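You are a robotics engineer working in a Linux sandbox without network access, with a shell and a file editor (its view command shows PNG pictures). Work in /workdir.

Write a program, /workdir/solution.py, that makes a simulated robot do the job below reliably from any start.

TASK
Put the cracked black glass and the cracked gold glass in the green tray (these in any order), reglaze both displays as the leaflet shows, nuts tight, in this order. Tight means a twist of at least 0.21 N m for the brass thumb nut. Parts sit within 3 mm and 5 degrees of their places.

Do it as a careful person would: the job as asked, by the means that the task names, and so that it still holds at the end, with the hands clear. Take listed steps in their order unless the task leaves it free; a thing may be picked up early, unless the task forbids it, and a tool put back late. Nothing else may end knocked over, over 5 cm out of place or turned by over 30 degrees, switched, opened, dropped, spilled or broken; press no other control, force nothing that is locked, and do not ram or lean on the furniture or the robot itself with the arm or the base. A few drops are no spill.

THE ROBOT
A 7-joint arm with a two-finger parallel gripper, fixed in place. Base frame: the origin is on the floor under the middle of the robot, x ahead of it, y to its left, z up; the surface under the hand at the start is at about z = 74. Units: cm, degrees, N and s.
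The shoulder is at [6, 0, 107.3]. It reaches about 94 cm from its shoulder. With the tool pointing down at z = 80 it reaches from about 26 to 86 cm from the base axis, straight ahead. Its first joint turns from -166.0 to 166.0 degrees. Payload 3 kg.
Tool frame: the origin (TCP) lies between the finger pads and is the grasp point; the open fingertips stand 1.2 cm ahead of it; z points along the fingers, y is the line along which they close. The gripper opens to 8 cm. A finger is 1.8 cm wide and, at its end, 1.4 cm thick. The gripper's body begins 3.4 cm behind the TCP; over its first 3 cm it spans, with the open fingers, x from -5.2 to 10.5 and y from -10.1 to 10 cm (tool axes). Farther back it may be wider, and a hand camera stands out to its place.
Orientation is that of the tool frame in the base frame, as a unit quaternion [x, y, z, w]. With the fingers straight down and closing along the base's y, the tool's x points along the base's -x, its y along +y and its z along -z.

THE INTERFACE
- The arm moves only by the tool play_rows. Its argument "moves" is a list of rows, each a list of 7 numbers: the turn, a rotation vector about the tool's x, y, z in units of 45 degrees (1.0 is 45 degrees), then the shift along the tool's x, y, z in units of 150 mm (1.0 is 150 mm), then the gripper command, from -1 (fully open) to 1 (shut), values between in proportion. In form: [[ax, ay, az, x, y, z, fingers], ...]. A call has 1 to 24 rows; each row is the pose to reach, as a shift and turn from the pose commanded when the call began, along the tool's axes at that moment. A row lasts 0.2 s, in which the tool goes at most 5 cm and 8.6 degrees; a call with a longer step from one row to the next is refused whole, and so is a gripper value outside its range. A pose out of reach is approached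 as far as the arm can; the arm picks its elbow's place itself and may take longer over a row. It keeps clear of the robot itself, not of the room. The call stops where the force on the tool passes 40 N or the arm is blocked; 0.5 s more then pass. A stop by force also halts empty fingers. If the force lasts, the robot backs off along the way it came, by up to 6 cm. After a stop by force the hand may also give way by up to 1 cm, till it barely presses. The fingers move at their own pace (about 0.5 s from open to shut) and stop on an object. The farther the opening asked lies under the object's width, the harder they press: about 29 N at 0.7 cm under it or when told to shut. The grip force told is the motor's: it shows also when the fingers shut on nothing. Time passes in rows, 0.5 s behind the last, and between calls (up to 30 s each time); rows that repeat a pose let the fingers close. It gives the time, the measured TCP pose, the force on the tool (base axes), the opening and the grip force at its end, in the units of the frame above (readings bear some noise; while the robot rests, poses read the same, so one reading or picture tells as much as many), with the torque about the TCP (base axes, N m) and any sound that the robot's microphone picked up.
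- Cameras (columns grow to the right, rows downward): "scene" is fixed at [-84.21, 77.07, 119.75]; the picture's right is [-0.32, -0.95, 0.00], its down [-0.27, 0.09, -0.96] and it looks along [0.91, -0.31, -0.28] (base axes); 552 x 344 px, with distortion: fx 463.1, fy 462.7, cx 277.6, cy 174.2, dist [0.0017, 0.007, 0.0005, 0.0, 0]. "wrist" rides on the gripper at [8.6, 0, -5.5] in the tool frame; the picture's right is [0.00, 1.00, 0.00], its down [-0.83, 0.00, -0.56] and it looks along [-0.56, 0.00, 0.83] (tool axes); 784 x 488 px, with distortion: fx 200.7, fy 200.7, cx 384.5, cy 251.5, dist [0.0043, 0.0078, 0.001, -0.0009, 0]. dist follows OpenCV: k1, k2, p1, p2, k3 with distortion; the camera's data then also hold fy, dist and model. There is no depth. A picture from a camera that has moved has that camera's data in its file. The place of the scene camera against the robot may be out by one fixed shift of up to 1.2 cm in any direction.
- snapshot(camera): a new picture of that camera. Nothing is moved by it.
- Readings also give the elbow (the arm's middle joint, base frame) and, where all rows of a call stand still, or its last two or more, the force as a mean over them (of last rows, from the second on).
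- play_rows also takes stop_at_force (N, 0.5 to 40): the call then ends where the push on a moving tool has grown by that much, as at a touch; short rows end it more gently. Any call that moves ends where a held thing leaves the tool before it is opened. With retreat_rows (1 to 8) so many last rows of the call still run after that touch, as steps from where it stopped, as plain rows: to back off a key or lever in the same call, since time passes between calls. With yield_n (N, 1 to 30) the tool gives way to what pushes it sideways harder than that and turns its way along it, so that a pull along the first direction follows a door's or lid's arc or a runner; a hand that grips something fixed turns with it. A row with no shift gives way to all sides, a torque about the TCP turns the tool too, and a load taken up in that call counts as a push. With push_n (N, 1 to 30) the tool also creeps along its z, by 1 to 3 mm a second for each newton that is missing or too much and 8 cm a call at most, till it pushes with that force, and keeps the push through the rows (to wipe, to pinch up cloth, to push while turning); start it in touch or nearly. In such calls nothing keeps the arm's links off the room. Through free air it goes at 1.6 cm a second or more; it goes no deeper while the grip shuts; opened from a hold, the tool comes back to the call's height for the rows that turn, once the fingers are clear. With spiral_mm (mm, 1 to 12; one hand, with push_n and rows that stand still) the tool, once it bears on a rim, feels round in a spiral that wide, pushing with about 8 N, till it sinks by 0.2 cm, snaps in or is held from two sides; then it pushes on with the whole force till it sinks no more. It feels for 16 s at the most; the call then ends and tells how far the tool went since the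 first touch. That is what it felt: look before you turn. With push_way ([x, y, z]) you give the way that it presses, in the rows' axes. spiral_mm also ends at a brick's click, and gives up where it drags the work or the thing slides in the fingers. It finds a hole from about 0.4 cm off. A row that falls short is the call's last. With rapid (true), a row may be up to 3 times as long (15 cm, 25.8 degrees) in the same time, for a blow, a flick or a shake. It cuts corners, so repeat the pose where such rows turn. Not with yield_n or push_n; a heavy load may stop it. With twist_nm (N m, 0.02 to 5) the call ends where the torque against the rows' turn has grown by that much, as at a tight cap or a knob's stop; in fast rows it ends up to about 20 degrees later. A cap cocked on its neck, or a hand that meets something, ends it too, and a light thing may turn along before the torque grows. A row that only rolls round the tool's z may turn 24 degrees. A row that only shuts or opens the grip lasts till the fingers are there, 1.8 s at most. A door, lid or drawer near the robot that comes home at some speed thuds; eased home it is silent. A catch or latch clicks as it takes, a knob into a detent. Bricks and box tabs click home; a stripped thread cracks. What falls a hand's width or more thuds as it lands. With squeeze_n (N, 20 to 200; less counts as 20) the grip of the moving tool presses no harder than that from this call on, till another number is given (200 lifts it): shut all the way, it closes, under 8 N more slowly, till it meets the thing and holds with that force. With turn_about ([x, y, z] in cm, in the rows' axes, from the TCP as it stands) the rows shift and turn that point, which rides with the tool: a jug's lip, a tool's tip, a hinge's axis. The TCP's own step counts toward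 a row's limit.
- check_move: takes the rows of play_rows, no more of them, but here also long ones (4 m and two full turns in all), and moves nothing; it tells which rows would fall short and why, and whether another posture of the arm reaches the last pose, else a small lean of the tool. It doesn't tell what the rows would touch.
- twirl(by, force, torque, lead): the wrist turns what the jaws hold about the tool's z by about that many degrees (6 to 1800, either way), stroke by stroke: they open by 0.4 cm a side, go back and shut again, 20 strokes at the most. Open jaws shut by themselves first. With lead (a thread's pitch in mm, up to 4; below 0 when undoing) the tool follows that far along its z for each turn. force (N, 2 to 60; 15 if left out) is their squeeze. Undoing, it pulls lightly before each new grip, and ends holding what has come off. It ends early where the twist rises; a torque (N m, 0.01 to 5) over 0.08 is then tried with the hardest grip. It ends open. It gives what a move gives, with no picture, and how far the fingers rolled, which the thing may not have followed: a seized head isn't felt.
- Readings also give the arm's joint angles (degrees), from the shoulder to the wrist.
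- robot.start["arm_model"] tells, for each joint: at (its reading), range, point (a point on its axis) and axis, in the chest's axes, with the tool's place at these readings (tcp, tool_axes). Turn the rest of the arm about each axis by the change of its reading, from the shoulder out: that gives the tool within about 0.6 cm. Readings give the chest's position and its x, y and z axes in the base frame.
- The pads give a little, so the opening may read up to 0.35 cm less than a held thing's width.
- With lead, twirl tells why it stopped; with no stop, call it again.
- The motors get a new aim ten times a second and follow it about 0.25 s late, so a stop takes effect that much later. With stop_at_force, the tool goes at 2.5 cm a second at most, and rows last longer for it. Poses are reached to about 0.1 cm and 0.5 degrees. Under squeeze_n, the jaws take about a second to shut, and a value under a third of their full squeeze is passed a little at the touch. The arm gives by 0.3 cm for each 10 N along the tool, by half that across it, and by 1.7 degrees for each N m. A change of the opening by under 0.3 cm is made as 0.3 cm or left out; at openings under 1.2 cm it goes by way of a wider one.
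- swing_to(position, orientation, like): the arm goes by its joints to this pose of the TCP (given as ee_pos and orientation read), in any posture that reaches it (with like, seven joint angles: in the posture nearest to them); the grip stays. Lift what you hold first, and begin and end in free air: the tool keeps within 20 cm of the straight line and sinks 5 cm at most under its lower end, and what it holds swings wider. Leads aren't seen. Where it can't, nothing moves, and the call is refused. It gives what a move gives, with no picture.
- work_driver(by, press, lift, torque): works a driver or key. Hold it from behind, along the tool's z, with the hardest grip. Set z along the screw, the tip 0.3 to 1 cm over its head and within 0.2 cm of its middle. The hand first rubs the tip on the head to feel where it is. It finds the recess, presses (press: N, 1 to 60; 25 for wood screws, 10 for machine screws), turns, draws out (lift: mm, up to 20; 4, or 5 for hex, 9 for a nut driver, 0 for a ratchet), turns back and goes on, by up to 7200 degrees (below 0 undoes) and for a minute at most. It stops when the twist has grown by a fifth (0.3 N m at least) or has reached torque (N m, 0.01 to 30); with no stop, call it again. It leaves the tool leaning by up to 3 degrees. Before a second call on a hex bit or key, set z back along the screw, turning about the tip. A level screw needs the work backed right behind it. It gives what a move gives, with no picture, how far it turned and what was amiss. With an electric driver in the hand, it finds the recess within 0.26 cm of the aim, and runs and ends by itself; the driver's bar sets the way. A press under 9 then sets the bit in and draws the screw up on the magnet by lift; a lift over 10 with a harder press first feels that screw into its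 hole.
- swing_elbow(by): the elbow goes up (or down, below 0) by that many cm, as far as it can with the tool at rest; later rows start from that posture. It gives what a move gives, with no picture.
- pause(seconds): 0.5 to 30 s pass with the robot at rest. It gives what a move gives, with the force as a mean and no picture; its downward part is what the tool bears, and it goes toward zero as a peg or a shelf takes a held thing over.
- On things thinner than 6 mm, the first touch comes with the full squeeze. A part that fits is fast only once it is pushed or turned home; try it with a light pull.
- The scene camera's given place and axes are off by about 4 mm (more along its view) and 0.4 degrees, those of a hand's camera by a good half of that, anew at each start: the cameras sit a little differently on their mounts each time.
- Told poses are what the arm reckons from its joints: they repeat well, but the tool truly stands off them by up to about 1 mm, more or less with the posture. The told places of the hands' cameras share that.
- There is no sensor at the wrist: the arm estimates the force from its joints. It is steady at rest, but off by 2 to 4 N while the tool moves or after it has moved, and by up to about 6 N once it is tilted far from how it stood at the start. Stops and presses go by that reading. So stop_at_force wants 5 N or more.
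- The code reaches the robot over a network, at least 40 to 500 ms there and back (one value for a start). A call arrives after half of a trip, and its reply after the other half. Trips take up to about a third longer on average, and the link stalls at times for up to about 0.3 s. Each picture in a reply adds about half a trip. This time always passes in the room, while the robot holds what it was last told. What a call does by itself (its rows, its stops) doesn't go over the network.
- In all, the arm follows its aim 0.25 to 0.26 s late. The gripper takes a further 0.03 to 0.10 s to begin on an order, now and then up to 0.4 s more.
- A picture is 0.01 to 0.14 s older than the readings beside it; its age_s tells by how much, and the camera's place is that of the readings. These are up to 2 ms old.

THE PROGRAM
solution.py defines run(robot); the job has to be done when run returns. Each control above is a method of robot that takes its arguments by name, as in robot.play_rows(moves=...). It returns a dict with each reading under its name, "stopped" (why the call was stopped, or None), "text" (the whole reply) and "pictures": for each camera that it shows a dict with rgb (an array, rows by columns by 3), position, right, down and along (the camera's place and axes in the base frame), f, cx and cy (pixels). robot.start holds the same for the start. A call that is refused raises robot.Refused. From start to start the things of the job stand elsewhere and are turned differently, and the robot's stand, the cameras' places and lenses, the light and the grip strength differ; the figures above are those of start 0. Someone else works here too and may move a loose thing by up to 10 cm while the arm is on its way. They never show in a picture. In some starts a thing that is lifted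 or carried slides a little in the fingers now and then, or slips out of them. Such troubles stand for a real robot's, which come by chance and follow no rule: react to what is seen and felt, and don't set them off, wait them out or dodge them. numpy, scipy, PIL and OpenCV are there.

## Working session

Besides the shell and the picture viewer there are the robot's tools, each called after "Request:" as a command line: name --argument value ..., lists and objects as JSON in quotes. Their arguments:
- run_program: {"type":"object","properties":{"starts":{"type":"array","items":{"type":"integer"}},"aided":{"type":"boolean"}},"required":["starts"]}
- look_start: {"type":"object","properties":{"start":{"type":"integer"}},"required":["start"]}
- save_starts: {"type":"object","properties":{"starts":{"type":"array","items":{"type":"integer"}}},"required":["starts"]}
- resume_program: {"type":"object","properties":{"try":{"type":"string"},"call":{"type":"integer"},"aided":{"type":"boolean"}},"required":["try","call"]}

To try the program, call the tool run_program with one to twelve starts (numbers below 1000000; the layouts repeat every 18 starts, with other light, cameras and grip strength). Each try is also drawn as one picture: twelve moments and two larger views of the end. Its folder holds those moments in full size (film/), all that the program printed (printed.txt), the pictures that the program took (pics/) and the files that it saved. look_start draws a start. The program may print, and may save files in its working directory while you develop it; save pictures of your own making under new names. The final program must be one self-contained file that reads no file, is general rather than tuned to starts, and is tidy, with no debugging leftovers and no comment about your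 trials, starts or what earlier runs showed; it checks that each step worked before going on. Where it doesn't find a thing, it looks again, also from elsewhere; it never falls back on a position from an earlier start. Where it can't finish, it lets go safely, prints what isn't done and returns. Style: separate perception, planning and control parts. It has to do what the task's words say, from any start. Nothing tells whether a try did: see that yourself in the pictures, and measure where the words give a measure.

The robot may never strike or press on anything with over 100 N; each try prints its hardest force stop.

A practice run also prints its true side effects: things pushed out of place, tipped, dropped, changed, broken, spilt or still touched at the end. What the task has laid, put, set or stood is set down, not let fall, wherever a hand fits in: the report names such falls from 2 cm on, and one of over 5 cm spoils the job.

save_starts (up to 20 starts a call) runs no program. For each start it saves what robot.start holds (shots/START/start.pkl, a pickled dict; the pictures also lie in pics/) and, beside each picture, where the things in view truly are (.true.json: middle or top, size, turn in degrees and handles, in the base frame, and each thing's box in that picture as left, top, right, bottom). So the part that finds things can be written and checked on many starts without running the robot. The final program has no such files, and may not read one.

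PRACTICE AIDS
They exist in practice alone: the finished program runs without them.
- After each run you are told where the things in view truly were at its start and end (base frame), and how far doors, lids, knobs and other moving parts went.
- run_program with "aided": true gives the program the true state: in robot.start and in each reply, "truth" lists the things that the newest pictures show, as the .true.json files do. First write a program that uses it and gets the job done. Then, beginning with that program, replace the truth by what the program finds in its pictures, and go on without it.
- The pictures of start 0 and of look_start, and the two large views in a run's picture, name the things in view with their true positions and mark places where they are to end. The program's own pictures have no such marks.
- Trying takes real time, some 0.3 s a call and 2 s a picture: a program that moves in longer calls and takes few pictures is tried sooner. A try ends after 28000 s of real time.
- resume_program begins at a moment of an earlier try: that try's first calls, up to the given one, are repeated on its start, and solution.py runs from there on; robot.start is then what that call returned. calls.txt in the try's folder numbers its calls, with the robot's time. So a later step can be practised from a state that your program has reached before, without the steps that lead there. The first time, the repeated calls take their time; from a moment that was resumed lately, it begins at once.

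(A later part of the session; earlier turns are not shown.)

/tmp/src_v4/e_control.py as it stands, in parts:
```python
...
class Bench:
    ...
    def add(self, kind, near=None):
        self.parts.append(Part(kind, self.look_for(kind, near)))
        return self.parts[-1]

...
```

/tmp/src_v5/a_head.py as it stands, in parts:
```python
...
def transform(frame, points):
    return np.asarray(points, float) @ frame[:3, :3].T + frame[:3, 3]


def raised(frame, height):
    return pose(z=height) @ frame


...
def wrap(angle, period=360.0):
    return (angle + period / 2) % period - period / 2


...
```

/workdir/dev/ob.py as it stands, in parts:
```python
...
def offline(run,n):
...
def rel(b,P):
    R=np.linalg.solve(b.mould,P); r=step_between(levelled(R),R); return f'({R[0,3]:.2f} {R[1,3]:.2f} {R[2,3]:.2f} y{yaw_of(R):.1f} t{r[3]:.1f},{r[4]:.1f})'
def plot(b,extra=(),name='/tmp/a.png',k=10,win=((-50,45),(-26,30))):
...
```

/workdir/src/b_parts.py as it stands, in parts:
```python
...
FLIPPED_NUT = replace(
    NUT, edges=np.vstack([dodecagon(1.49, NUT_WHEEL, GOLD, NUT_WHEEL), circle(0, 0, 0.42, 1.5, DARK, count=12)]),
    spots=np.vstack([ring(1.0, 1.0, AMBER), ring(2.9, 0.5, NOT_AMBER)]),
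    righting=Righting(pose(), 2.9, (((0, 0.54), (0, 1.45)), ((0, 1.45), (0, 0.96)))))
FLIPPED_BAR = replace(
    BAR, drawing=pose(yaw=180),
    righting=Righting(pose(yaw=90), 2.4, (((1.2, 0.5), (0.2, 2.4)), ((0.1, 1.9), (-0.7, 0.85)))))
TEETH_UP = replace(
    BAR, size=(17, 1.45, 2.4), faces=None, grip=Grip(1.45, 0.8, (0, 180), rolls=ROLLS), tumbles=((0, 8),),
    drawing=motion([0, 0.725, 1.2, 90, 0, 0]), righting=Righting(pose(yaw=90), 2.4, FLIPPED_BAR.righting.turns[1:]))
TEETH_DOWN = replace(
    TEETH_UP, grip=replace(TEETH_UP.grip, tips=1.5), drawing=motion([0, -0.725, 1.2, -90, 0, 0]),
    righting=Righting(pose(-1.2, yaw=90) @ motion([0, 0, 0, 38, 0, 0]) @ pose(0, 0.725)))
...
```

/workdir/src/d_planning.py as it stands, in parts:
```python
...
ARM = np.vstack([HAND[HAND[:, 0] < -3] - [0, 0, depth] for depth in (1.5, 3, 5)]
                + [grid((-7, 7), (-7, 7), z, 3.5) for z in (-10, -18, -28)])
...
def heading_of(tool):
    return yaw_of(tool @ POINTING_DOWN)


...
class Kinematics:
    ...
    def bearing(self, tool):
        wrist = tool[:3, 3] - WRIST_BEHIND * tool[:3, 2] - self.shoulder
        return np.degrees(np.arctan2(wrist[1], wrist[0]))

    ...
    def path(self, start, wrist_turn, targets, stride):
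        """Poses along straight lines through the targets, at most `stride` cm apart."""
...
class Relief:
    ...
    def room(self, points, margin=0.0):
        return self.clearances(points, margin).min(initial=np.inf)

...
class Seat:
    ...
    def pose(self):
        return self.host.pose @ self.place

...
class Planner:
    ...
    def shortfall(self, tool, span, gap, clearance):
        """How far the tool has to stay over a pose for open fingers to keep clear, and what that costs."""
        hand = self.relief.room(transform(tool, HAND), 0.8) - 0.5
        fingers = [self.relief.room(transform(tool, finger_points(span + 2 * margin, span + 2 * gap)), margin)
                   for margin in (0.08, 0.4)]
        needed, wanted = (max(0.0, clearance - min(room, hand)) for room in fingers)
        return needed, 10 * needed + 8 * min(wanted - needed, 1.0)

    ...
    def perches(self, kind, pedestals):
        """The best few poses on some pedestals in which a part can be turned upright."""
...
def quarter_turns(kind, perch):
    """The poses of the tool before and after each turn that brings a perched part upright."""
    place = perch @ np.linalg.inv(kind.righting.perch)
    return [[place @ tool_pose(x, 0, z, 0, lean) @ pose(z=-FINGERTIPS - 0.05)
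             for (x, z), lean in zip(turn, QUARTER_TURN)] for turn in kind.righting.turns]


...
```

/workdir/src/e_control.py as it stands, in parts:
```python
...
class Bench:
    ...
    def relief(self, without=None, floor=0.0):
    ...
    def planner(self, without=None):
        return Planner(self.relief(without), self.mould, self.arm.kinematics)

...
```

```bash
cd /workdir && cat src/f_job.py; cat dev/ob.py dev/mk2.py dev/trace.py dev/drop.py dev/st.py; cat /tmp/lim.py
```

```text
# ============================================================================
# The job
# ============================================================================

DISPLAY_Z, GLASS_Z, PAD_Z, PLATE_Z = 0.58, 0.78, 0.98, 1.45
PLATE_TOP = PLATE_Z + 0.8
NUT_Z = STUD_TOP - 0.5            # where a nut is let go, just over the start of the thread
THREAD_PITCH = 0.125
TIGHTENING_TORQUE = 0.35          # N m; well over the 0.21 asked for, as the arm's sense of it is rough
RUNNING_SQUEEZE = 20              # N
TIGHTENING_SQUEEZE = 32           # N; the jaws ride over a nut's corners at about 0.012 N m for each N


class Job:
    def __init__(self, robot):
        self.arm = Arm(robot)
        self.bench = Bench(self.arm)
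        self.handler = Handler(self.arm, self.bench)
        self.bars, self.nuts = [], []
        self.steps = [("find the mould and the parts", self.get_ready),
                      ("put the cracked glasses in the tray", self.scrap_glasses),
                      ("lay the displays on their beds", self.lay_displays),
                      ("set the guide bars on their dowels", self.set_bars),
                      ("lay the new glasses", self.lay_glasses),
                      ("lay the press pads", self.lay_pads),
                      ("set the press plate over the studs", self.set_plate),
                      ("put the nuts on the studs", self.start_nuts),
                      ("tighten the nuts", self.tighten_nuts)]

    def install(self, kind, place, guides_top, **options):
        """Bring a part of a kind to its place in the mould."""
        seat = Seat(self.bench.fixture, place, guides_top - place[2, 3], **options)
        return self.handler.transfer(self.bench.find(kind, seat.pose), seat)

    def sides(self, kind):
        """The signs of x in the mould, the far one from the supply first: no part passes over its fellow."""
        supply = self.bench.find(kind, self.bench.mould)
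        near = np.copysign(1, np.linalg.solve(self.bench.mould, supply.pose)[0, 3])
        return -near, near

    def get_ready(self):
        self.bench.find_mould()
        self.bench.take_stock()

    def scrap_glasses(self):
        bench = self.bench
        tray = bench.find(TRAY, bench.mould)
        bench.locate(tray)
        for kind, x in ((GOLD_GLASS, 1.5), (BLACK_GLASS, -1.5)):
            seat = TraySeat(tray, pose(x, 0, 0.6), 2.0, (2.0, 1.2), symmetry=180)
            self.handler.transfer(bench.find(kind, bench.mould), seat)

    def lay_displays(self):
        for side in self.sides(DISPLAY):
            self.install(DISPLAY, pose(side * BED_X, 0, DISPLAY_Z), PIN_TOP, slack=(0.3, 0.16))

    def set_bars(self):
        self.bars = [self.install(BAR, pose(0, y, 0, yaw), DOWEL_TOP) for y, yaw in ((-BAR_Y, 0), (BAR_Y, 180))]

    def fill_pockets(self, kind, z):
        for side in self.sides(kind):
            near, far = (np.linalg.solve(self.bench.mould, bar.pose) for bar in self.bars)
            self.install(kind, pocket(near, far, side * BED_X, z), BAR.size[2], walled=True)

    def lay_glasses(self):
        self.fill_pockets(NEW_GLASS, GLASS_Z)

    def lay_pads(self):
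        self.fill_pockets(PAD, PAD_Z)

    def set_plate(self):
        self.install(PLATE, pose(z=PLATE_Z), STUD_TOP, slack=(0.5, 0.35), studded=True)

    def start_nuts(self):
        for side in self.sides(NUT):
            self.bench.locate(self.bench.fixture)
            place = pose(side * STUD_X, 0, NUT_Z)
            self.nuts.append(self.install(NUT, place, STUD_TOP, slack=(1.2, 0.3), studded=True))

    def straddle(self, nut):
        """Bring the open fingers round a nut on its stud; returns how far it stands over the plate."""
        arm, bench = self.arm, self.bench
        arm.set_opening(NUT.grip.span + 1.4)
        if apart(arm.tool, nut.pose) > 1:
            bench.locate(bench.fixture)
        stud = bench.mould @ pose(np.sign(np.linalg.solve(bench.mould, nut.pose)[0, 3]) * STUD_X)
        above = tool_pose(*stud[:2, 3], stud[2, 3] + STUD_TOP + 3, 0)
        above = tool_pose(*above[:3, 3], arm.kinematics.bearing(above) + 70)
        bench.go_to(above)
        picture = arm.look()
        guesses = [stud @ pose(z=z, yaw=yaw) for z in np.arange(PLATE_TOP, NUT_Z, 0.3) for yaw in (0, 15)]
        sighting = max((fit(NUT, guess, [picture], (0.02, 0.02, 0.5, 0.3, 0.3, 8)) for guess in guesses),
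                       key=lambda s: s.merit)
        if sighting.merit < 0.6 * CONVINCING:
            return None
        nut.pose = sighting.pose
        tool = at_height(above, nut.pose[2, 3] + 0.45 + FINGERTIPS)
        arm.settle(raised(tool, 0.5))
        arm.lower(tool)
        return nut.pose[2, 3] - stud[2, 3] - PLATE_TOP

    def gap_under(self, nut):
        for _ in range(3):
            gap = self.straddle(nut)
            if gap is not None:
                return gap
            self.bench.locate(self.bench.fixture)
        raise Unfinished("a nut is not seen on its stud")

    def tighten_nuts(self):
        """Run both nuts down to the plate, then tighten them by turns till neither gives any more."""
        arm = self.arm
        for nut in self.nuts:
            for _ in range(8):
                way = self.gap_under(nut) - 0.05
                angle = min(360 * way / THREAD_PITCH, 900)
                if way < 0.04 or arm.twirl(angle, RUNNING_SQUEEZE, TIGHTENING_TORQUE, THREAD_PITCH):
                    break
        firm = 0
        for nut in self.nuts[::-1] * 9:
            self.gap_under(nut)
            arm.twirl(150, TIGHTENING_SQUEEZE, TIGHTENING_TORQUE, THREAD_PITCH)
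            firm = firm + 1 if self.gap_under(nut) < 0.3 and arm.resists_turning(TIGHTENING_SQUEEZE) else 0
            if firm == 3:
                return
        raise Unfinished("the nuts do not come tight")

    def withdraw(self):
        self.handler.put_back()
        self.arm.set_opening(max(self.arm.asked_opening, self.arm.opening + 0.6))
        self.arm.lift(10)


def run(robot):
    job = Job(robot)
    for index, (_, step) in enumerate(job.steps):
        try:
            step()
        except (Unfinished, robot.Refused) as trouble:
            print(f"Stopped: {trouble}. Not done: " + "; ".join(name for name, _ in job.steps[index:]) + ".")
            break
    else:
        print("Both displays are reglazed and the nuts are tight.")
    job.withdraw()
# offline bench from a run: stock, with the first n transfers done
exec(open('/workdir/dev/fl.py').read())
class _A: kinematics=Kinematics({'chest position':[0.03,0,107.3],'arm_model':dict(point=[[5.97,0,0]])})
def offline(run,n):
    M,cal,E=loadrun(run); b=Bench(_A()); b.fixture.pose=M; b.survey=lambda v:[pic(e,cal) for e in E[10:16] if abs(e['tool'][2,3]-M[2,3]-24)<1][:3]; b.take_stock()
    job=Job.__new__(Job); job.bench=b; job.bars=[]; job.nuts=[]; b.locate=lambda h:None; out=[]
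    class H:
        def transfer(s,part,seat):
            out.append((part,seat))
            if len(out)>n: raise Unfinished
            part.pose,part.host=seat.pose,seat.host; return part
    job.handler=H()
    try:
        for f in (job.scrap_glasses,job.lay_displays,job.set_bars,job.lay_glasses,job.lay_pads,job.set_plate,job.start_nuts): f()
    except Unfinished: pass
    return (b,*out[-1])
def rel(b,P):
    R=np.linalg.solve(b.mould,P); r=step_between(levelled(R),R); return f'({R[0,3]:.2f} {R[1,3]:.2f} {R[2,3]:.2f} y{yaw_of(R):.1f} t{r[3]:.1f},{r[4]:.1f})'
def plot(b,extra=(),name='/tmp/a.png',k=10,win=((-50,45),(-26,30))):
    xs,ys=np.arange(*win[0],1/k),np.arange(*win[1],1/k)[::-1]; R=b.relief(); H=np.zeros((len(ys),len(xs)))
    for i,y in enumerate(ys): H[i]=8-R.clearances(transform(b.surface,np.c_[xs,np.full(len(xs),y),np.full(len(xs),8)]))
    im=cv2.applyColorMap(np.clip(H*36,0,255).astype(np.uint8),cv2.COLORMAP_TURBO)[...,::-1].copy()
    for pts,col in extra:
        for x,y,_ in transform(np.linalg.inv(b.mould),pts): cv2.circle(im,(int((x-win[0][0])*k),int((win[1][1]-y)*k)),1,col,-1)
    if name: Image.fromarray(im).save(name)
    return im
# usage: mk2.py <run> <transfers done> <further transfers|99> [extra dev files] -> solution.py that resumes inside the next transfer
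import sys,base64,subprocess
exec(open('/workdir/dev/lg.py').read())
M,cal,E=loadrun(sys.argv[1])
class A: pass
b=Bench(A()); b.fixture.pose=M; b.survey=lambda v:[pic(e,cal) for e in E[10:16] if abs(e['tool'][2,3]-M[2,3]-24)<1][:3]; b.take_stock()
print([p.kind.name.split()[-1] for p in b.parts],len(b.pedestals),len(b.leaflets))
blob=base64.b64encode(pickle.dumps(dict(M=M.tolist(),cal=cal.values.tolist(),mount=E[0]['mount'].tolist(),leaflets=[l.tolist() for l in b.leaflets],pedestals=[l.tolist() for l in b.pedestals],parts=[(p.kind.name,p.pose.tolist()) for p in b.parts]))).decode()
open('/tmp/body.py','w').write(f'''

import base64
_B = pickle.loads(base64.b64decode("{blob}")); _N = dict(done={sys.argv[2]}, more={sys.argv[3]}, n=0); AT_TOOL = True
def _prepare(robot):
    st = robot.start; st.setdefault('arm_model', dict(point=[[5.97, 0, 0]])); st.setdefault('chest position', [0.03, 0, 107.3])
    if 'wrist' not in (st.get('pictures') or {{}}): st['pictures'] = robot.r.snapshot(camera='wrist')['pictures']
    return robot
def get_ready(job):
    arm, b = job.arm, job.bench; arm.mount = np.array(_B['mount']); arm.calibration.values = np.array(_B['cal']); arm.asked_opening = arm.opening
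    b.fixture.pose = np.array(_B['M']); LOG.append((b.mould, arm.calibration.values.copy())); K = {{k.name: k for k in (*b.LOOSE_KINDS, DISPLAY)}}
    b.leaflets, b.pedestals = [list(map(np.array, _B[k])) for k in ('leaflets', 'pedestals')]; b.parts = [Part(K[n], np.array(p)) for n, p in _B['parts']]
Job.get_ready = get_ready
_t2, _l2 = Handler.transfer, Bench.locate
def transfer(s, part, seat):
    _N['n'] += 1
    if _N['n'] <= _N['done']:
        part.pose, part.host = seat.pose, seat.host; return part
    if _N['n'] > _N['done'] + _N['more']: raise Unfinished('enough')
    if _N['n'] == _N['done'] + 1:
        _N['live'] = True
        if AT_TOOL: part.pose = pose(*s.arm.tool[:3, 3], yaw_of(part.pose))
        s.arm.lift(3); s.bench.find_again(part); s.bench.locate(seat.host); s.make_ready(part, seat)
    return _t2(s, part, seat)
Handler.transfer = transfer
Bench.locate = lambda s, h: _l2(s, h) if _N.get('live') else None
''')
subprocess.run(['/workdir/build.sh','dev/trace.py','/tmp/body.py']+sys.argv[4:])


# ---- dev tracing (not part of the final program) ----
import pickle, sys, time as _time
np.set_printoptions(precision=2, suppress=True, linewidth=170)
LOG = []; _out = open('trace.txt', 'w'); _S = {}
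def note(*a): print(*a, file=_out, flush=True)
def _where(n=2):
    f = sys._getframe(n); names = []
    while f and len(names) < 3:
        if f.f_code.co_name not in ('<listcomp>', '<genexpr>', '<lambda>', 'move', '_w'): names.append(f.f_code.co_name)
        f = f.f_back
    return '<'.join(names)
def _rel(P):
    M = _S['job'].bench.mould
    R = np.linalg.solve(M, P); r = step_between(levelled(R), R)
    return f'({R[0,3]:.2f} {R[1,3]:.2f} {R[2,3]:.2f} y{yaw_of(R):.1f} t{r[3]:.1f},{r[4]:.1f})'
def _truth(kind, P):
    T = [t for t in LOG[-1]['truth'] if t['name'] == kind.name and 'centre' in t]
    if not T: return ''
    t = min(T, key=lambda t: np.hypot(*(np.array(t['centre'][:2]) - P[:2, 3])))
    return f' TRUTH {_rel(pose(*t["centre"], t["yaw"]))[:-10]}) tilt {t["tilt"]}'
class _Proxy:
    def __init__(s, r): s.r = r; s.start = r.start; s.Refused = r.Refused; s.n = 0
    def __getattr__(s, name):
        def _w(**k):
            s.n += 1; r = getattr(s.r, name)(**k)
            if name == 'snapshot':
                a = _S['job'].arm; shot = r['pictures']['wrist']
                LOG.append(dict(label=_where(3), call=s.n, tool=a.tool, mount=a.mount, opening=a.opening, truth=r.get('truth') or [], fits=[], shot={k: v for k, v in shot.items() if k != 'rgb'}))
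            elif name == 'twirl': note(f'  #{s.n} twirl {k["by"]:.0f} rolled {r.get("fingers rolled")} strokes {r.get("strokes")} z{r["ee_pos"][2]} q7 {r["joint angles"][6]} t{r["t"]}', r['stopped'] or '')
            elif 'spiral_mm' in k: note(f'  #{s.n} SPIRAL z{r["ee_pos"][2]} t{r["t"]}', r['stopped'], [l for l in r['text'].split('\n') if 'spiral' in l or 'touch' in l])
            elif r.get('stopped'): note(f'  #{s.n} STOP {_where(3)}: {r["stopped"][8:70]} F={r["wrist_force"]} w={r["grip_width"]}')
            elif 'short' in r['text']: note(f'  #{s.n} SHORT {_where(3)}', r['text'][-200:])
            return r
        return _w
def _wrapfit(fn):
    def _w(kind, guess, pictures, *a, **k):
        s = fn(kind, guess, pictures, *a, **k); c = sys._getframe(1).f_code.co_name
        if c == '<genexpr>' and sys._getframe(2).f_code.co_name == 'refresh': c = 'refresh' + '_x' * bool(kind.righting)
        if c not in ('track', '<listcomp>', '<genexpr>', 'detect', 'accounts_for', 'has_moved'):
            d = step_between(guess, s.pose); LOG[-1]['fits'].append((kind.name, guess, s.pose, s.merit))
            T = [t for t in LOG[-1]['truth'] if t['name'] == kind.name]; tr = ''
            T = [t for t in T if 'centre' in t]
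            if T: t = min(T, key=lambda t: np.hypot(*(np.array(t['centre'][:2]) - s.pose[:2, 3]))); tr = f' err{s.pose[:2,3]-t["centre"][:2]}'
            if c == 'measure_hold': tr += f' hold{np.linalg.solve(_S["job"].arm.tool, s.pose)[:3,3]}'
            note(f'  #{_S["robot"].n} {c[:12]:12s} {_rel(s.pose)} m{s.merit:.2f} moved {np.linalg.norm(d[:3]):.2f}/{np.linalg.norm(d[3:]):.1f}{tr}')
        return s
    return _w
fit = _wrapfit(fit); track = _wrapfit(track)
def _kn(k): return next(n for n, v in globals().items() if v is k)
def _trace(cls, name, before=None, after=None):
    fn = getattr(cls, name)
    def _w(self, *a, **k):
        if before: note(before(self, *a, **k))
        r = fn(self, *a, **k)
        if after: note(after(self, r, *a, **k))
        return r
    setattr(cls, name, _w)
_trace(Handler, 'transfer', lambda s, p, *a: f'{p.kind.name} at {_rel(p.pose)} t={s.arm.reading["t"]} #{_S["robot"].n}')
_trace(Handler, 'approach', None, lambda s, r, *a: '  grasp ' + ('NONE' if r[0] is None else f'h{heading_of(r[0].tool):.0f} {transform(r[0].tool,(0,0,1.2))} lean {180-tilt_of(r[0].tool):.0f} open {r[0].opening:.1f}'))
_trace(Bench, 'look_for', lambda s, k, *a: f'  LOOK_FOR {k.name} #{_S["robot"].n}', lambda s, r, *a: f'   found {_rel(r.pose)} m{r.merit:.2f} {_kn(r.kind)}' + _truth(r.kind, r.pose))
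_trace(Handler, 'shove', lambda s, p, k: f'  SHOVE #{_S["robot"].n} {_rel(k.tool @ POINTING_DOWN)} by {k.shift @ s.bench.mould[:2, :2]}')
_trace(Handler, 'turn_over', lambda s, p, k: f'  TURN_OVER #{_S["robot"].n} {_kn(p.kind)} {_rel(k[0])}')
_trace(Bench, 'find_again', None, lambda s, r, p: f'   taken as {_kn(p.kind)} {_rel(p.pose)}')
_trace(Handler, 'lead_in', lambda s, *a: '  LEAD_IN')
_trace(Planner, 'drag', None, lambda s, r, *a: f'  drag plan {r is not None} cpu {_time.process_time():.0f}')
_trace(Handler, 'put_back', lambda s: f'  put_back holding={s.bench.load is not None}')
_trace(Bench, 'find_mould', None, lambda s, r: (LOG.append((s.mould, s.arm.calibration.values.copy())), f'mould {s.mould[:3,3]} {yaw_of(s.mould):.2f} cal {s.arm.calibration.values}')[1])
_trace(Bench, 'take_stock', None, lambda s, r: 'stock ' + ' '.join(p.kind.name.split()[-1] for p in s.parts) + ' leaflets ' + ' '.join(_rel(l) for l in s.leaflets))
_trace(Job, 'gap_under', None, lambda s, r, n: f'  #{_S["robot"].n} gap {r:.2f} {_rel(n.pose)}')
_trace(Bench, 'locate', lambda s, h: _S.update(before=h.pose) or f'  locate {h.kind.name}', lambda s, r, h: f'   shifted {step_between(_S["before"], h.pose)[[0,1,5]]}' if h.pose is not _S['before'] else '   same')
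_hm = Bench.has_moved
def _has_moved(s, h, *a):
    r = _hm(s, h, *a)
    if r: note('  HAS_MOVED', h.kind.name)
    return r
Bench.has_moved = _has_moved
_mv, _lw = Arm.move, Arm.lower; MOVES = []
def move(s, *t, **k):
    a = s.tool; r = _mv(s, *t, **k); MOVES.append((sys._getframe(1).f_code.co_name, _S['robot'].n, a, t[-1], s.tool, r)); return r
def _lower(s, t, *a, **k):
    b = s.tool; r = _lw(s, t, *a, **k); MOVES.append(('lower', _S['robot'].n, b, t, s.tool, r)); return r
Arm.move, Arm.lower = move, _lower
_rt = Arm.resists_turning
def _resists(arm, squeeze):
    seen = []; play = arm.play
    def spy(*a, **k): r = play(*a, **k); seen.append(f'{arm.reading["ft_torque"][2]*100:.0f}/{arm.opening*100-280:.0f}'); g.append(arm.reading['gripper_force']); return r
    g = []; arm.play = spy; r = _rt(arm, squeeze); del arm.play; note('  RESISTS', r, max(g), *seen); return r
Arm.resists_turning = _resists
_trace(Job, '__init__', lambda s, r: _S.update(job=s) or 'start')
_run = run
def _prepare(robot): return robot
def run(robot):
    _S['robot'] = _Proxy(robot); t = _time.time()
    try: _run(_prepare(_S['robot']))
    finally:
        note(f'real {_time.time()-t:.0f}s cpu {_time.process_time():.0f}s pictures {len(LOG)}'); pickle.dump(LOG, open('log.pkl', 'wb')); pickle.dump(MOVES, open('moves.pkl', 'wb'))


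# ---- dev: lets parts go on their way, to practise the recovery ----
DROP_CHANCE = 0.5; SKIP_TIGHTEN = True; MAX_FINDS = 9
_rng = np.random.default_rng(); _D = dict(k=None, done=set(), finds=0)
_gt = Bench.go_to
def go_to(s, target):
    load = s.load
    if sys._getframe(1).f_code.co_name == 'carry' and load and id(load) not in _D['done']:
        _D['done'].add(id(load))
        if _rng.random() < DROP_CHANCE:
            _D['k'] = int(_rng.integers(1, 15)); r = _gt(s, target)
            if _D['k'] is not None: _D['k'] = 0; s.arm.play([s.arm.aim] * 3)
            _S['job'].handler.holds(load); note(f'  LET FALL #{_S["robot"].n} at {_rel(load.pose)}')
            return r
    return _gt(s, target)
Bench.go_to = go_to
_pl = Arm.play
def play(s, poses, **o):
    k = _D['k']
    if k is None: return _pl(s, poses, **o)
    if k + 2 > len(poses) or k + 2 > 24:
        _D['k'] = max(k - len(poses) + 2, 0); return _pl(s, poses, **o)
    _D['k'] = None; f = 1 - 2 * s.asked_opening / 8; g = max(-1, f - 2 * 2.2 / 8)
    rows = [[*map(float, t[3:] / 45), *map(float, t[:3] / 15), float(f if i < k else g)] for i, t in enumerate(step_between(s.aim, p) for p in poses[:k + 2])]
    s.reading = s.robot.play_rows(moves=rows); s.aim = s.tool; _pl(s, [s.aim] * 3); return 'dropped'
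Arm.play = play
_fa = Bench.find_again
def find_again(s, part):
    _D['finds'] += 1
    if _D['finds'] > MAX_FINDS: raise Unfinished('too many finds')
    return _fa(s, part)
Bench.find_again = find_again
_tr = Handler.transfer
def transfer(s, part, seat):
    _D['finds'] = 0
    try: return _tr(s, part, seat)
    except Unfinished as e:
        note('  FAILED', e); raise
Handler.transfer = transfer
_tn = Job.tighten_nuts
Job.tighten_nuts = lambda s: None if SKIP_TIGHTEN else _tn(s)
# per-run digest: for each transfer, events worth knowing
import sys,re,glob
for d in sorted(sum((glob.glob(f'/workdir/runs/{a}*') for a in sys.argv[1:]),[]),key=lambda d:(d.split('/')[-1][:3],int(d.split('start')[-1]))):
    try: L=open(d+'/trace.txt').read().split('\n')
    except OSError: continue
    out=[];cur=None
    for l in L:
        m=re.match(r'(\w[\w ]+) at \(',l)
        if m: cur=dict(n=m[1].split()[-2][:3]+m[1].split()[-1][:2],ev='',z=None); out.append(cur); continue
        if cur is None: continue
        if 'grasp h' in l:
            cur['z']=None; g=re.search(r'(-?[\d.]+) *\] lean (\d+)',l); cur['ev']+='g'+(f'L{g[2]}' if g[2]!='0' else '')
        if 'grasp NONE' in l: cur['ev']+='N'
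        if 'left the tool' in l: cur['ev']+='[DROP]'
        elif 'STOP' in l: cur['ev']+='[40N]' if 'limit' in l else 's'
        if 'SPIRAL' in l: cur['ev']+='@'
        if 'SHORT' in l: cur['ev']+='[short]'
        if 'put_back holding=True' in l: cur['ev']+='P'
        if 'LOOK_FOR' in l and 'display' not in l or 'LOOK_FOR' in l and 'bar' in cur['n']: cur['ev']+='F'
        m=re.search(r'hold\[(.*)\]',l)
        if m:
            z=float(m[1].split()[2]); cur['ev']+='.'
            if cur['z'] is not None and abs(z-cur['z'])>.2: cur['ev']+=f'({z-cur["z"]:+.1f})'
            cur['z']=z
    print(d.split('/')[-1],' '.join(o['n']+':'+o['ev'].replace('g...','',1) for o in out if o['ev']!='g...'),L[-2][:12])

_fa9 = Bench.find_again; _C9 = dict(n=0)
def find_again(s, part):
    _C9['n'] += 1
    if _C9['n'] > 6: raise Unfinished('too many')
    return _fa9(s, part)
Bench.find_again = find_again
```

```bash
cd /workdir && cat dev/fl.py dev/lg.py dev/sub.py build.sh; ls runs | tail -40; sed -n 305,312p src/e_control.py
```

```text
exec(open('/workdir/dev/lg.py').read())
KINDS={k.name:k for k in (TRAY,GOLD_GLASS,BLACK_GLASS,DISPLAY,BAR,NEW_GLASS,PAD,PLATE,NUT)}
def falls(prefix):
    for d in sorted(glob.glob(f'/workdir/runs/{prefix}*')):
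        try: S=pickle.load(open(d+'/states.pkl','rb'))
        except OSError: continue
        M,cal,E=loadrun(d.split('/')[-1])
        for st in S:
            es=[e for e in E if e['call']>st['call']][:4]
            name,guess,_=st['parts'][st['part']]
            T=[t for t in es[-1]['truth'] if t['name']==name and 'centre' in t]
            others=[p for i,(n,p,h) in enumerate(st['parts']) if n==name and i!=st['part']]
            if not T: continue
            t=min(T,key=lambda t: apart(pose(*t['centre']),guess)+30*any(np.linalg.norm(np.array(t['centre'])-o[:3,3]-[0,0,KINDS[name].size[2]/2])<.4 for o in others))
            yield dict(id=f'{d[-3:]}#{st["call"]}',st=st,es=es,cal=cal,kind=KINDS[name],guess=guess,truth=t,M=st['mould'])
def crop_at(p,xyz,r=70,k=1.5):
    u,v=p.project(np.array([xyz],float))[0].astype(int); u=np.clip(u,r,784-r); v=np.clip(v,r,488-r); return (u-r,v-r,u+r,v+r)
import pickle,glob,json,sys,time
from PIL import Image
exec(''.join(open(f).read() for f in sorted(glob.glob('/workdir/src/[a-f]_*.py'))))
np.set_printoptions(precision=2,suppress=True,linewidth=170)
def loadrun(run):
    d=glob.glob(f'/workdir/runs/{run}*')[0]
    L=pickle.load(open(d+'/log.pkl','rb')); cal=Calibration(); M=None
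    fs=sorted((f for f in glob.glob(d+'/pics/*_wrist.png')),key=lambda f:int(f.split('/')[-1].split('_')[0]))
    E=[e for e in L if isinstance(e,dict)]; fs=fs[-len(E):]
    for e in L:
        if not isinstance(e,dict): M,cal.values=e[0],e[1].copy()
    for e,f in zip(E,fs): e['file']=f
    return M,cal,E
def pic(e,cal):
    p=Picture(dict(e['shot'],rgb=np.asarray(Image.open(e['file']).convert('RGB'))),cal,e['tool']@e['mount'] if 'mount' in e else None); p.cover_gripper(e['tool'],e['opening']); return p
def draw(p,items,crop=None,k=2,gain=1,gamma=1):
    im=cv2.resize(np.clip(255*(p.rgb*gain/255)**gamma,0,255).astype(np.uint8),None,fx=k,fy=k,interpolation=cv2.INTER_CUBIC)
    for pts,col in items:
        for u,v in (p.project(pts)+.5)*k-.5:
            if abs(u)<9000 and abs(v)<9000: cv2.circle(im,(int(u*16),int(v*16)),14,col,-1,cv2.LINE_AA,4)
    if crop: im=im[crop[1]*k:crop[3]*k,crop[0]*k:crop[2]*k]
    return im
def save(ims,name='/tmp/a.png',cols=2):
    h=max(i.shape[0] for i in ims);w=max(i.shape[1] for i in ims);rows=-(-len(ims)//cols);O=np.zeros((h*rows,w*min(cols,len(ims)),3),np.uint8)
    for n,i in enumerate(ims): O[(n//cols)*h:(n//cols)*h+i.shape[0],(n%cols)*w:(n%cols)*w+i.shape[1]]=i
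    Image.fromarray(O).save(name)
def true(e,name,near=None):
    L=[pose(*t['centre'][:2],t['foot_top_z'][0],t['yaw']+180*('guide bar' in name)) for t in e['truth'] if t['name']==name]
    return L if near is None else min(L,key=lambda P:apart(P,near))
def overlay(p,kind,P,crop=None,k=2,gamma=.75):
    m=find_edges(p,kind.edges,P,1.5); pts=transform(P,m[0]); e=np.full(len(pts),9.); e[m[3]]=misfit(p,P,m)
    if crop is None:
        px=p.project(transform(P,kind.edges[:,:3])); a=np.clip(px.min(0)-15,0,[784,488]).astype(int); b=np.clip(px.max(0)+15,0,[784,488]).astype(int); crop=(*a,*b)
    return draw(p,[(pts[abs(e)<.45],(0,255,0)),(pts[(abs(e)>=.45)&(abs(e)<.9)],(0,160,255)),(pts[abs(e)>=.9],(255,0,0))],crop,k,1,gamma)
def strip(ims,name='/tmp/a.png',width=1900):
    rows=[[]]
    for i in ims:
        if sum(j.shape[1] for j in rows[-1])+i.shape[1]>width and rows[-1]: rows.append([])
        rows[-1].append(i)
    O=np.zeros((sum(max(i.shape[0] for i in r) for r in rows),max(sum(i.shape[1] for i in r) for r in rows),3),np.uint8); y=0
    for r in rows:
        x=0
        for i in r: O[y:y+i.shape[0],x:x+i.shape[1]]=i; x+=i.shape[1]
        y+=max(i.shape[0] for i in r)
    Image.fromarray(O).save(name)
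def sub(path, *pairs):
    s=open('/workdir/'+path).read()
    for a,b in pairs:
        if isinstance(a,tuple):
            i=s.index(a[0]); j=s.index(a[1],i) if a[1] else len(s); assert s.count(a[0])==1,(path,a); s=s[:i]+b+s[j:]; continue
        assert s.count(a)==1,(path,a,s.count(a))
        s=s.replace(a,b)
    open('/workdir/'+path,'w').write(s)
#!/bin/bash
# usage: build.sh [extra dev files...]
cd /workdir; cat src/*.py "$@" > solution.py; python3 -m py_compile solution.py && wc -l solution.py
031_start311
032_start304
033_start304
034_start304
035_start304
036_start304
037_start308
038_start308
039_start309
040_start301
041_start124
042_start301
043_start124
044_start124
045_start124
046_start308
047_start400
047_start401
047_start402
047_start403
047_start404
047_start405
047_start406
047_start407
047_start408
047_start409
047_start410
047_start411
048_start500
048_start501
048_start502
048_start503
048_start504
048_start505
048_start506
048_start507
048_start508
048_start509
048_start510
048_start511

    def look_for(self, kind, near=None, sought=None):
        """A sighting of a part of a kind, confirmed from three sides."""
        examined, sightings = [], []
        for pictures, area, extent in self.searches(near):
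            hints = self.recognise(kind, pictures, area, extent, 0.6 * CONVINCING, sought)
            for hint in islice((h for h in hints if all(apart(h.pose, place) > 2 for place in examined)), 3):
                examined.append(hint.pose)
```

```bash
cd /workdir && ./build.sh && cat > /tmp/t1.py <<'E'
exec(open('/workdir/dev/ob.py').read())
import time,glob,os
runs=sorted(glob.glob('/workdir/runs/047*'))+[r for r in sorted(glob.glob('/workdir/runs/048*'))][:]
seen=set()
for r in runs:
    s=int(r.split('start')[-1])
    if s%18 in seen: continue
    seen.add(s%18); name=os.path.basename(r); out=[]
    for n,kinds in ((4,(FLIPPED_BAR,TEETH_UP,TEETH_DOWN)),(11,(FLIPPED_NUT,))):
        try: b,part,seat=offline(name,n)
        except Exception as e: out.append(repr(e)); continue
        for k in kinds:
            t=time.time(); P=b.planner(part).perches(k,b.pedestals); out.append(f'{len(P)} {rel(b,P[0]) if P else ""} {time.time()-t:.1f}s')
    print(name,s%18,*out,sep=' | ',flush=True)
E
timeout 570 python3 /tmp/t1.py
```

```text
1735 solution.py
047_start400 | 4 | 0  0.1s | 0  0.0s | 3 (-19.73 -5.57 0.95 y-16.0 t38.0,0.0) 0.1s | 1 (-42.01 -10.73 0.50 y-132.0 t0.0,-0.0) 0.1s
047_start401 | 5 | 0  0.1s | 0  0.0s | 3 (-17.82 -11.52 0.95 y-36.1 t38.0,0.0) 0.1s | 2 (20.21 -6.42 0.50 y74.6 t0.0,0.0) 0.1s
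047_start402 | 6 | 0  0.1s | 0  0.0s | 3 (-15.98 -9.92 0.95 y-19.6 t38.0,-0.0) 0.1s | 3 (22.26 -10.22 0.50 y86.2 t0.0,0.0) 0.1s
047_start403 | 7 | 0  0.1s | 0  0.0s | 3 (-18.90 -2.48 0.95 y-13.6 t38.0,0.0) 0.1s | 3 (26.70 -11.06 0.50 y98.4 t0.0,0.0) 0.1s
047_start404 | 8 | 0  0.1s | 0  0.0s | 3 (-18.48 -7.70 0.95 y-24.3 t38.0,-0.0) 0.1s | 3 (27.83 -7.40 0.50 y85.7 t0.0,0.0) 0.1s
047_start405 | 9 | 0  0.1s | 0  0.0s | 3 (-18.78 -9.17 0.95 y-1.2 t38.0,-0.0) 0.1s | 3 (29.95 -8.94 0.50 y92.5 t0.0,0.0) 0.1s
047_start406 | 10 | 0  0.1s | 0  0.0s | 3 (-23.23 -15.33 0.95 y132.4 t38.0,-0.0) 0.1s | 3 (-21.92 -14.13 0.50 y87.4 t0.0,0.0) 0.1s
047_start407 | 11 | 0  0.1s | 0  0.0s | 3 (-15.46 -0.89 0.95 y-40.6 t38.0,0.0) 0.1s | 3 (-39.54 -12.87 0.50 y-153.6 t0.0,-0.0) 0.1s
047_start408 | 12 | 0  0.0s | 0  0.0s | 3 (-21.79 -4.34 0.95 y-1.0 t38.0,0.0) 0.0s | AttributeError("'_A' object has no attribute 'opening'")
047_start409 | 13 | 0  0.1s | 0  0.0s | 3 (-18.48 -4.47 0.95 y-11.5 t38.0,-0.0) 0.1s | 3 (23.74 -4.97 0.50 y108.6 t0.0,0.0) 0.2s
047_start410 | 14 | 0  0.1s | 0  0.0s | 3 (-17.52 -4.01 0.95 y-13.0 t38.0,0.0) 0.1s | 3 (24.13 -4.62 0.50 y110.0 t0.0,0.0) 0.1s
047_start411 | 15 | 0  0.1s | 0  0.0s | 3 (-20.26 -9.90 0.95 y-31.8 t38.0,0.0) 0.1s | 1 (27.05 -12.21 0.50 y90.3 t0.0,0.0) 0.1s
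048_start502 | 16 | 0  0.1s | 0  0.0s | 3 (-17.98 -10.05 0.95 y-19.9 t38.0,-0.0) 0.1s | 3 (29.02 -10.60 0.50 y104.1 t0.0,0.0) 0.1s
048_start503 | 17 | 0  0.1s | 0  0.0s | 3 (-20.27 -5.65 0.95 y-12.1 t38.0,-0.0) 0.1s | 3 (27.55 -9.99 0.50 y90.0 t0.0,0.0) 0.1s
048_start504 | 0 | 0  0.1s | 0  0.0s | 3 (-18.92 -9.78 0.95 y-14.3 t38.0,0.0) 0.1s | 3 (26.44 -9.34 0.50 y82.5 t0.0,0.0) 0.1s
048_start505 | 1 | 0  0.1s | 0  0.0s | 3 (-22.40 -6.80 0.95 y15.2 t38.0,0.0) 0.1s | 3 (27.81 -6.92 0.50 y88.7 t0.0,0.0) 0.1s
048_start506 | 2 | 0  0.1s | 0  0.0s | 3 (-19.43 -9.82 0.95 y-19.5 t38.0,-0.0) 0.1s | 3 (27.22 -13.94 0.50 y82.4 t0.0,0.0) 0.2s
048_start507 | 3 | 0  0.1s | 1 (-20.98 -13.50 0.50 y124.6 t0.0,0.0) 0.0s | 3 (-20.66 -11.76 0.95 y-10.4 t38.0,0.0) 0.1s | 3 (30.43 -6.73 0.50 y94.8 t0.0,0.0) 0.1s
```

```bash
cd /workdir && cat > /tmp/t2.py <<'E'
exec(open('/workdir/dev/ob.py').read())
for name in ('048_start500','048_start506'):
  b,part,seat=offline(name,4); pl=b.planner(part); kind=FLIPPED_BAR
  print(name,[rel(b,p) for p in b.pedestals],[(p.kind.name.split()[-1],rel(b,p.pose)) for p in b.parts if not p.host])
  for top in b.pedestals:
    s=''
    for yaw in range(0,360,15):
        perch=top@pose(yaw=yaw)@kind.righting.perch
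        tools = [raised(tool, height) for turn in quarter_turns(kind, perch) for tool in turn for height in (0, 1)]
        outwards = abs(wrap(heading_of(tools[0]) - pl.kinematics.bearing(tools[0])))
        c=''
        if outwards>115: continue
        if pl.relief.room(transform(perch, kind.underside)) < -0.1: c+='U'
        if not all(map(pl.kinematics.reaches, tools)): c+='R'
        a=min(pl.relief.room(transform(tool, ARM), 0.3) for tool in tools)
        if a<0: c+=f'A{a:.1f}'
        sf=[pl.shortfall(tool, kind.righting.span, 0.5, 0)[0] for tool in tools]
        if max(sf)>0: c+=f'S{np.argmax(sf)}:{max(sf):.2f}'
        s+=f' {yaw}:{c}'
    print(rel(b,top),s)
plot(b)
E
python3 /tmp/t2.py
```

```text
048_start500 ['(24.07 -4.66 0.50 y20.0 t0.0,0.0)', '(32.72 -1.52 0.50 y20.1 t0.0,0.0)', '(-39.39 8.60 0.50 y175.0 t0.0,-0.0)', '(-40.46 -6.62 0.50 y26.7 t0.0,0.0)', '(-18.05 -5.80 0.50 y-177.5 t0.0,-0.0)', '(-27.08 -9.41 0.50 y2.6 t0.0,0.0)'] [('tray', '(-24.17 8.27 -2.00 y0.1 t0.0,0.0)'), ('glass', '(24.07 -4.66 0.50 y20.0 t0.0,0.0)'), ('glass', '(32.72 -1.52 0.50 y20.1 t0.0,0.0)'), ('pad', '(-39.39 8.60 0.50 y175.0 t0.0,-0.0)'), ('pad', '(-40.46 -6.62 0.50 y26.7 t0.0,0.0)'), ('bar', '(-5.51 17.15 -2.00 y-138.9 t0.0,-0.0)'), ('bar', '(-4.27 -15.89 -2.00 y-4.8 t0.0,0.0)'), ('nut', '(32.94 -14.84 -2.00 y24.1 t0.0,0.0)'), ('nut', '(12.33 -19.33 -2.00 y23.7 t0.0,0.0)'), ('plate', '(25.56 13.94 -2.00 y1.7 t0.0,0.0)')]
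(24.07 -4.66 0.50 y20.0 t0.0,0.0)  0:UA-1.1S6:2.26 15:UA-1.1S6:2.26 30:UA-1.1S6:2.26 45:UA-1.1S6:2.26 60:UA-1.1S6:2.26 75:US6:2.26 90:US6:2.26 105:US6:2.26 120:US6:2.26 135:US6:2.26 150:US6:2.26 300:URA-1.1S6:2.26 315:UA-1.1S6:2.26 330:UA-1.1S6:2.26 345:UA-1.1S6:2.26
(32.72 -1.52 0.50 y20.1 t0.0,0.0)  0:URS0:0.42 15:URS6:0.58 30:URS6:2.26 45:URS6:2.26 60:URS6:2.26 75:URS6:2.26 90:US6:2.26 105:US6:2.26 120:UA-1.1S6:2.26 135:UA-1.1S6:2.26 300:US6:2.26 315:US6:2.26 330:US6:2.26 345:US6:0.58
(-39.39 8.60 0.50 y175.0 t0.0,-0.0)  0:URS6:0.32 15:URS6:0.78 30:URS6:2.46 45:UA-0.4S6:2.46 210:UA-0.9S6:2.46 225:UA-0.9S6:2.46 240:URA-0.1S6:2.46 255:URS6:2.46 270:URS6:2.46 285:URS6:2.46 300:URS6:2.46 315:URS6:2.46 330:URS6:2.46 345:URS6:0.32
(-40.46 -6.62 0.50 y26.7 t0.0,0.0)  0:URA-0.0S6:0.78 15:UA-0.0S6:0.78 30:UA-0.4S6:2.46 45:UA-0.4S6:2.46 60:URA-0.4S6:2.46 75:URA-0.4S6:2.46 90:URA-0.4S6:2.46 105:URS6:2.46 120:URS6:2.46 135:URS6:2.46 150:URS6:2.46 165:US6:0.32 180:US6:0.32 195:US6:0.32 210:US6:2.46
(-18.05 -5.80 0.50 y-177.5 t0.0,-0.0)  0:A-0.9S0:0.87 15:A-0.9S0:3.37 30:A-0.9S0:3.37 195:A-2.4S6:1.56 210:A-2.4S6:1.56 225:A-2.4S6:2.06 240:A-0.9S6:2.06 255:A-1.6S6:2.06 270:A-0.9S6:3.53 285:A-0.9S6:2.06 300:A-0.9S6:2.06 315:A-0.9S6:2.06 330:A-0.9S0:0.87 345:A-0.9S0:0.87
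(-27.08 -9.41 0.50 y2.6 t0.0,0.0)  15:RA-0.9S0:0.62 30:A-0.9S0:0.62 45:A-0.9S6:0.80 60:A-0.0S6:0.80 75:A-0.0S6:0.80 90:UA-0.0S6:0.80 105:A-0.0S6:0.80 120:A-0.4S6:0.80 135:A-0.4S6:0.80 150:A-0.4S6:0.38 165:A-0.5S2:0.91 180:A-0.5S6:0.38 195:A-0.5S0:0.22 210:A-0.4S0:0.22 225:S6:0.80
048_start506 ['(27.22 -13.94 0.50 y-7.6 t0.0,0.0)', '(18.09 -12.71 0.50 y-7.6 t0.0,0.0)', '(-38.57 -11.09 0.50 y2.7 t0.0,0.0)', '(-40.12 8.48 0.50 y7.6 t0.0,0.0)', '(-20.02 -11.49 0.50 y10.5 t0.0,0.0)', '(-29.09 -13.15 0.50 y10.6 t0.0,0.0)'] [('tray', '(-23.57 11.71 -2.00 y69.0 t0.0,0.0)'), ('glass', '(27.22 -13.94 0.50 y-7.6 t0.0,0.0)'), ('glass', '(18.09 -12.71 0.50 y-7.6 t0.0,0.0)'), ('pad', '(-38.57 -11.09 0.50 y2.7 t0.0,0.0)'), ('pad', '(-40.12 8.48 0.50 y7.6 t0.0,0.0)'), ('bar', '(-5.92 -15.57 -2.00 y-150.8 t0.0,-0.0)'), ('bar', '(-0.52 16.97 -2.00 y144.1 t0.0,-0.0)'), ('nut', '(22.17 -0.57 -2.00 y24.3 t0.0,0.0)'), ('nut', '(30.34 0.82 -2.00 y5.9 t0.0,0.0)'), ('plate', '(29.40 13.66 -2.00 y15.1 t0.0,0.0)')]
(27.22 -13.94 0.50 y-7.6 t0.0,0.0)  0:US0:0.42 15:US6:0.58 30:US6:2.26 45:US6:2.26 60:US6:2.26 75:US6:2.26 90:US6:2.26 105:US6:2.26 120:UA-1.1S6:2.26 135:UA-1.1S6:2.26 150:UA-1.1S6:2.26 165:UA-1.1S6:2.26 330:US6:2.26 345:US6:0.58
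(18.09 -12.71 0.50 y-7.6 t0.0,0.0)  0:UA-1.1S6:2.26 15:UA-1.1S6:2.26 30:UA-1.1S6:2.26 45:UA-1.1S6:2.26 60:URA-1.1S6:2.26 75:URS6:2.26 90:URS6:2.26 105:UA-1.6S6:2.26 120:UA-0.4S6:2.26 135:UA-0.4S6:2.26 150:US6:2.26 165:US6:0.58 180:UA-0.4S0:0.42 345:UA-1.1S6:2.26
(-38.57 -11.09 0.50 y2.7 t0.0,0.0)  45:US6:2.46 60:UA-0.4S6:2.46 75:US6:2.46 90:US6:2.46 105:US6:2.46 120:URA-0.4S6:2.46 135:URS6:2.46 150:URS6:2.46 165:US6:0.32 180:US6:0.32 195:US6:0.32 210:US6:2.46 225:US6:2.46 240:US6:2.46
(-40.12 8.48 0.50 y7.6 t0.0,0.0)  15:URA-0.9S6:2.06 30:UA-0.1S6:2.46 45:URS6:2.46 60:URA-0.0S6:2.46 75:URS6:2.46 90:URS6:2.46 105:URS6:2.46 120:URS6:2.46 135:URS6:2.46 150:URS6:2.46 165:URS6:0.32 180:URS6:0.32 195:URS6:0.32 210:US6:2.46 225:US6:2.46
(-20.02 -11.49 0.50 y10.5 t0.0,0.0)  15:RA-0.7S0:0.22 30:A-0.7S0:0.22 45:A-0.0S6:0.80 60:A-0.0S6:0.80 75:S6:0.80 90:S6:0.80 105:A-0.0S6:0.80 120:A-0.0S6:0.80 135:A-0.9S6:0.80 150:A-0.9S2:0.51 165:A-0.9S2:0.51 180:A-0.9S2:0.51 195:A-0.9S2:0.51 210:A-0.9S2:0.51
(-29.09 -13.15 0.50 y10.6 t0.0,0.0)  30:A-0.9S0:0.62 45:UA-0.9S6:0.80 60:US6:0.80 75:US6:0.80 90:US6:0.80 105:US6:0.80 120:A-1.3S6:2.46 135:A-1.3S6:2.46 150:A-1.3S6:2.46 165:A-1.3S6:2.46 180:A-1.3S6:2.46 195:A-1.3S6:2.46 210:A-1.3S6:2.46 225:US6:2.46
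```

View /tmp/a.png

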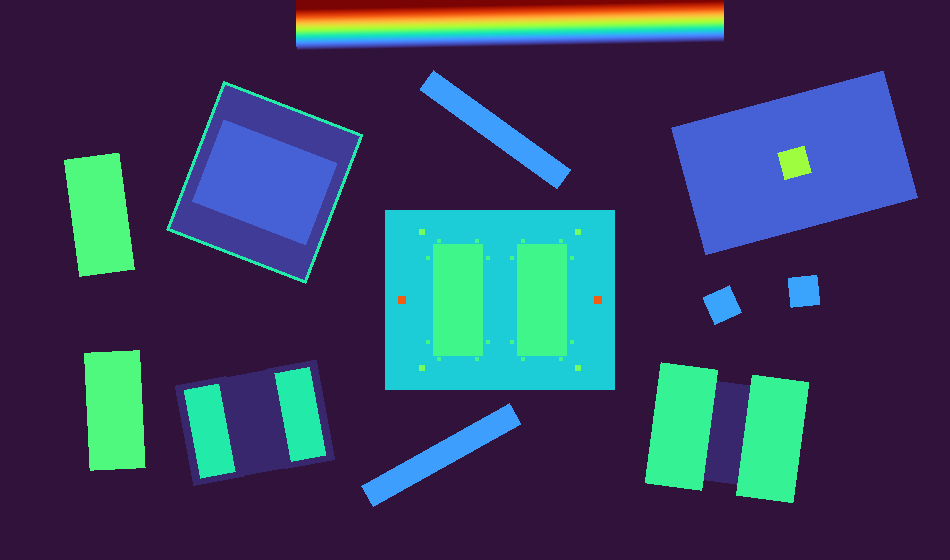

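```bash
cd /workdir && cat > /tmp/t3.py <<'E'
exec(open('/workdir/dev/ob.py').read())
for kind in (FLIPPED_BAR,TEETH_UP):
    perch=kind.righting.perch; P=perch@kind.drawing
    print('teeth dir',P[:3,1],'up',P[:3,2],'x',P[:3,0])
    for a,b in quarter_turns(kind,perch):
        P=b@np.linalg.inv(a)@P
        print(' tool z',a[:3,2],'->',b[:3,2],'cam side',b[:3,0],' teeth',P[:3,1],'up',P[:3,2],'origin',P[:3,3])
print(TEETH_DOWN.righting.perch@TEETH_DOWN.drawing)
E
python3 /tmp/t3.py; grep -n "QUARTER_TURN\|def quarter\|def turn_over\|def tip\b" -A3 /tmp/src_v5/*.py | head -80
```

```text
teeth dir [ 1. -0.  0.] up [0. 0. 1.] x [-0. -1.  0.]
 tool z [ 0.42  0.   -0.91] -> [-0.88  0.   -0.47] cam side [-0.47  0.    0.88]  teeth [ 0.05 -0.   -1.  ] up [1.   0.   0.05] origin [-0.36  0.    3.57]
 tool z [ 0.42  0.   -0.91] -> [-0.88  0.   -0.47] cam side [-0.47  0.    0.88]  teeth [-0.99 -0.   -0.1 ] up [ 0.1   0.   -0.99] origin [0.95 0.   1.4 ]
teeth dir [-0.  0.  1.] up [ 1. -0.  0.] x [0. 1. 0.]
 tool z [ 0.42  0.   -0.91] -> [-0.88  0.   -0.47] cam side [-0.47  0.    0.88]  teeth [1.   0.   0.05] up [ 0.05 -0.   -1.  ] origin [-1.44  0.    1.64]
[[ 0.   -0.62 -0.79 -0.46]
 [ 1.    0.    0.   -0.  ]
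 [ 0.   -0.79  0.62  0.95]
 [ 0.    0.    0.    1.  ]]
/tmp/src_v5/d_planning.py:17:QUARTER_TURN = (-25, 62)          # the leans of the tool between which a nut is turned on a pedestal
/tmp/src_v5/d_planning.py-18-WHEEL_HEIGHTS = NUT_WHEEL / 2, NUT.grip.span / 2, NUT_WHEEL / 2 + NUT_BOSS     # upside down, on edge, upright
/tmp/src_v5/d_planning.py-19-
/tmp/src_v5/d_planning.py-20-
--
/tmp/src_v5/d_planning.py:309:                     for lean, low in zip(QUARTER_TURN, WHEEL_HEIGHTS[::2]) for height in (low, 3)]
/tmp/src_v5/d_planning.py-310-            wrist = transform(tools[2], box((-7, 7), (-7, 7), (-10, -18, -28)))
/tmp/src_v5/d_planning.py-311-            outwards = abs(wrap(yaw_of(place) - self.kinematics.bearing(tools[0])))
/tmp/src_v5/d_planning.py-312-            if (outwards > 115 or not all(map(self.kinematics.reaches, tools)) or self.relief.room(wrist) < 0
--
/tmp/src_v5/e_control.py:431:    def tip(self, turns, span):
/tmp/src_v5/e_control.py-432-        """Turn a part where it lies, each time from a pose of the tool at which it is gripped to one of letting go."""
/tmp/src_v5/e_control.py-433-        arm = self.arm
/tmp/src_v5/e_control.py-434-        arm.asked_opening = span + 1.0
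--
/tmp/src_v5/e_control.py:444:    def turn_over(self, nut, place):
/tmp/src_v5/e_control.py-445-        """Set the nut in the hand on a pedestal and turn it upright there, in two quarter turns."""
/tmp/src_v5/e_control.py-446-        if not (self.measure_hold(nut) and self.set_down(nut, nut.tool_for(place))):
/tmp/src_v5/e_control.py-447-            return
--
/tmp/src_v5/e_control.py:449:            place, (back, forth) = at_height(levelled(nut.pose), place[2, 3]), QUARTER_TURN
/tmp/src_v5/e_control.py-450-            self.tip([(leaning_tool(place, back, before), leaning_tool(place, forth, after))
/tmp/src_v5/e_control.py-451-                      for before, after in zip(WHEEL_HEIGHTS, WHEEL_HEIGHTS[1:])], nut.kind.grip.span)
/tmp/src_v5/e_control.py-452-
```

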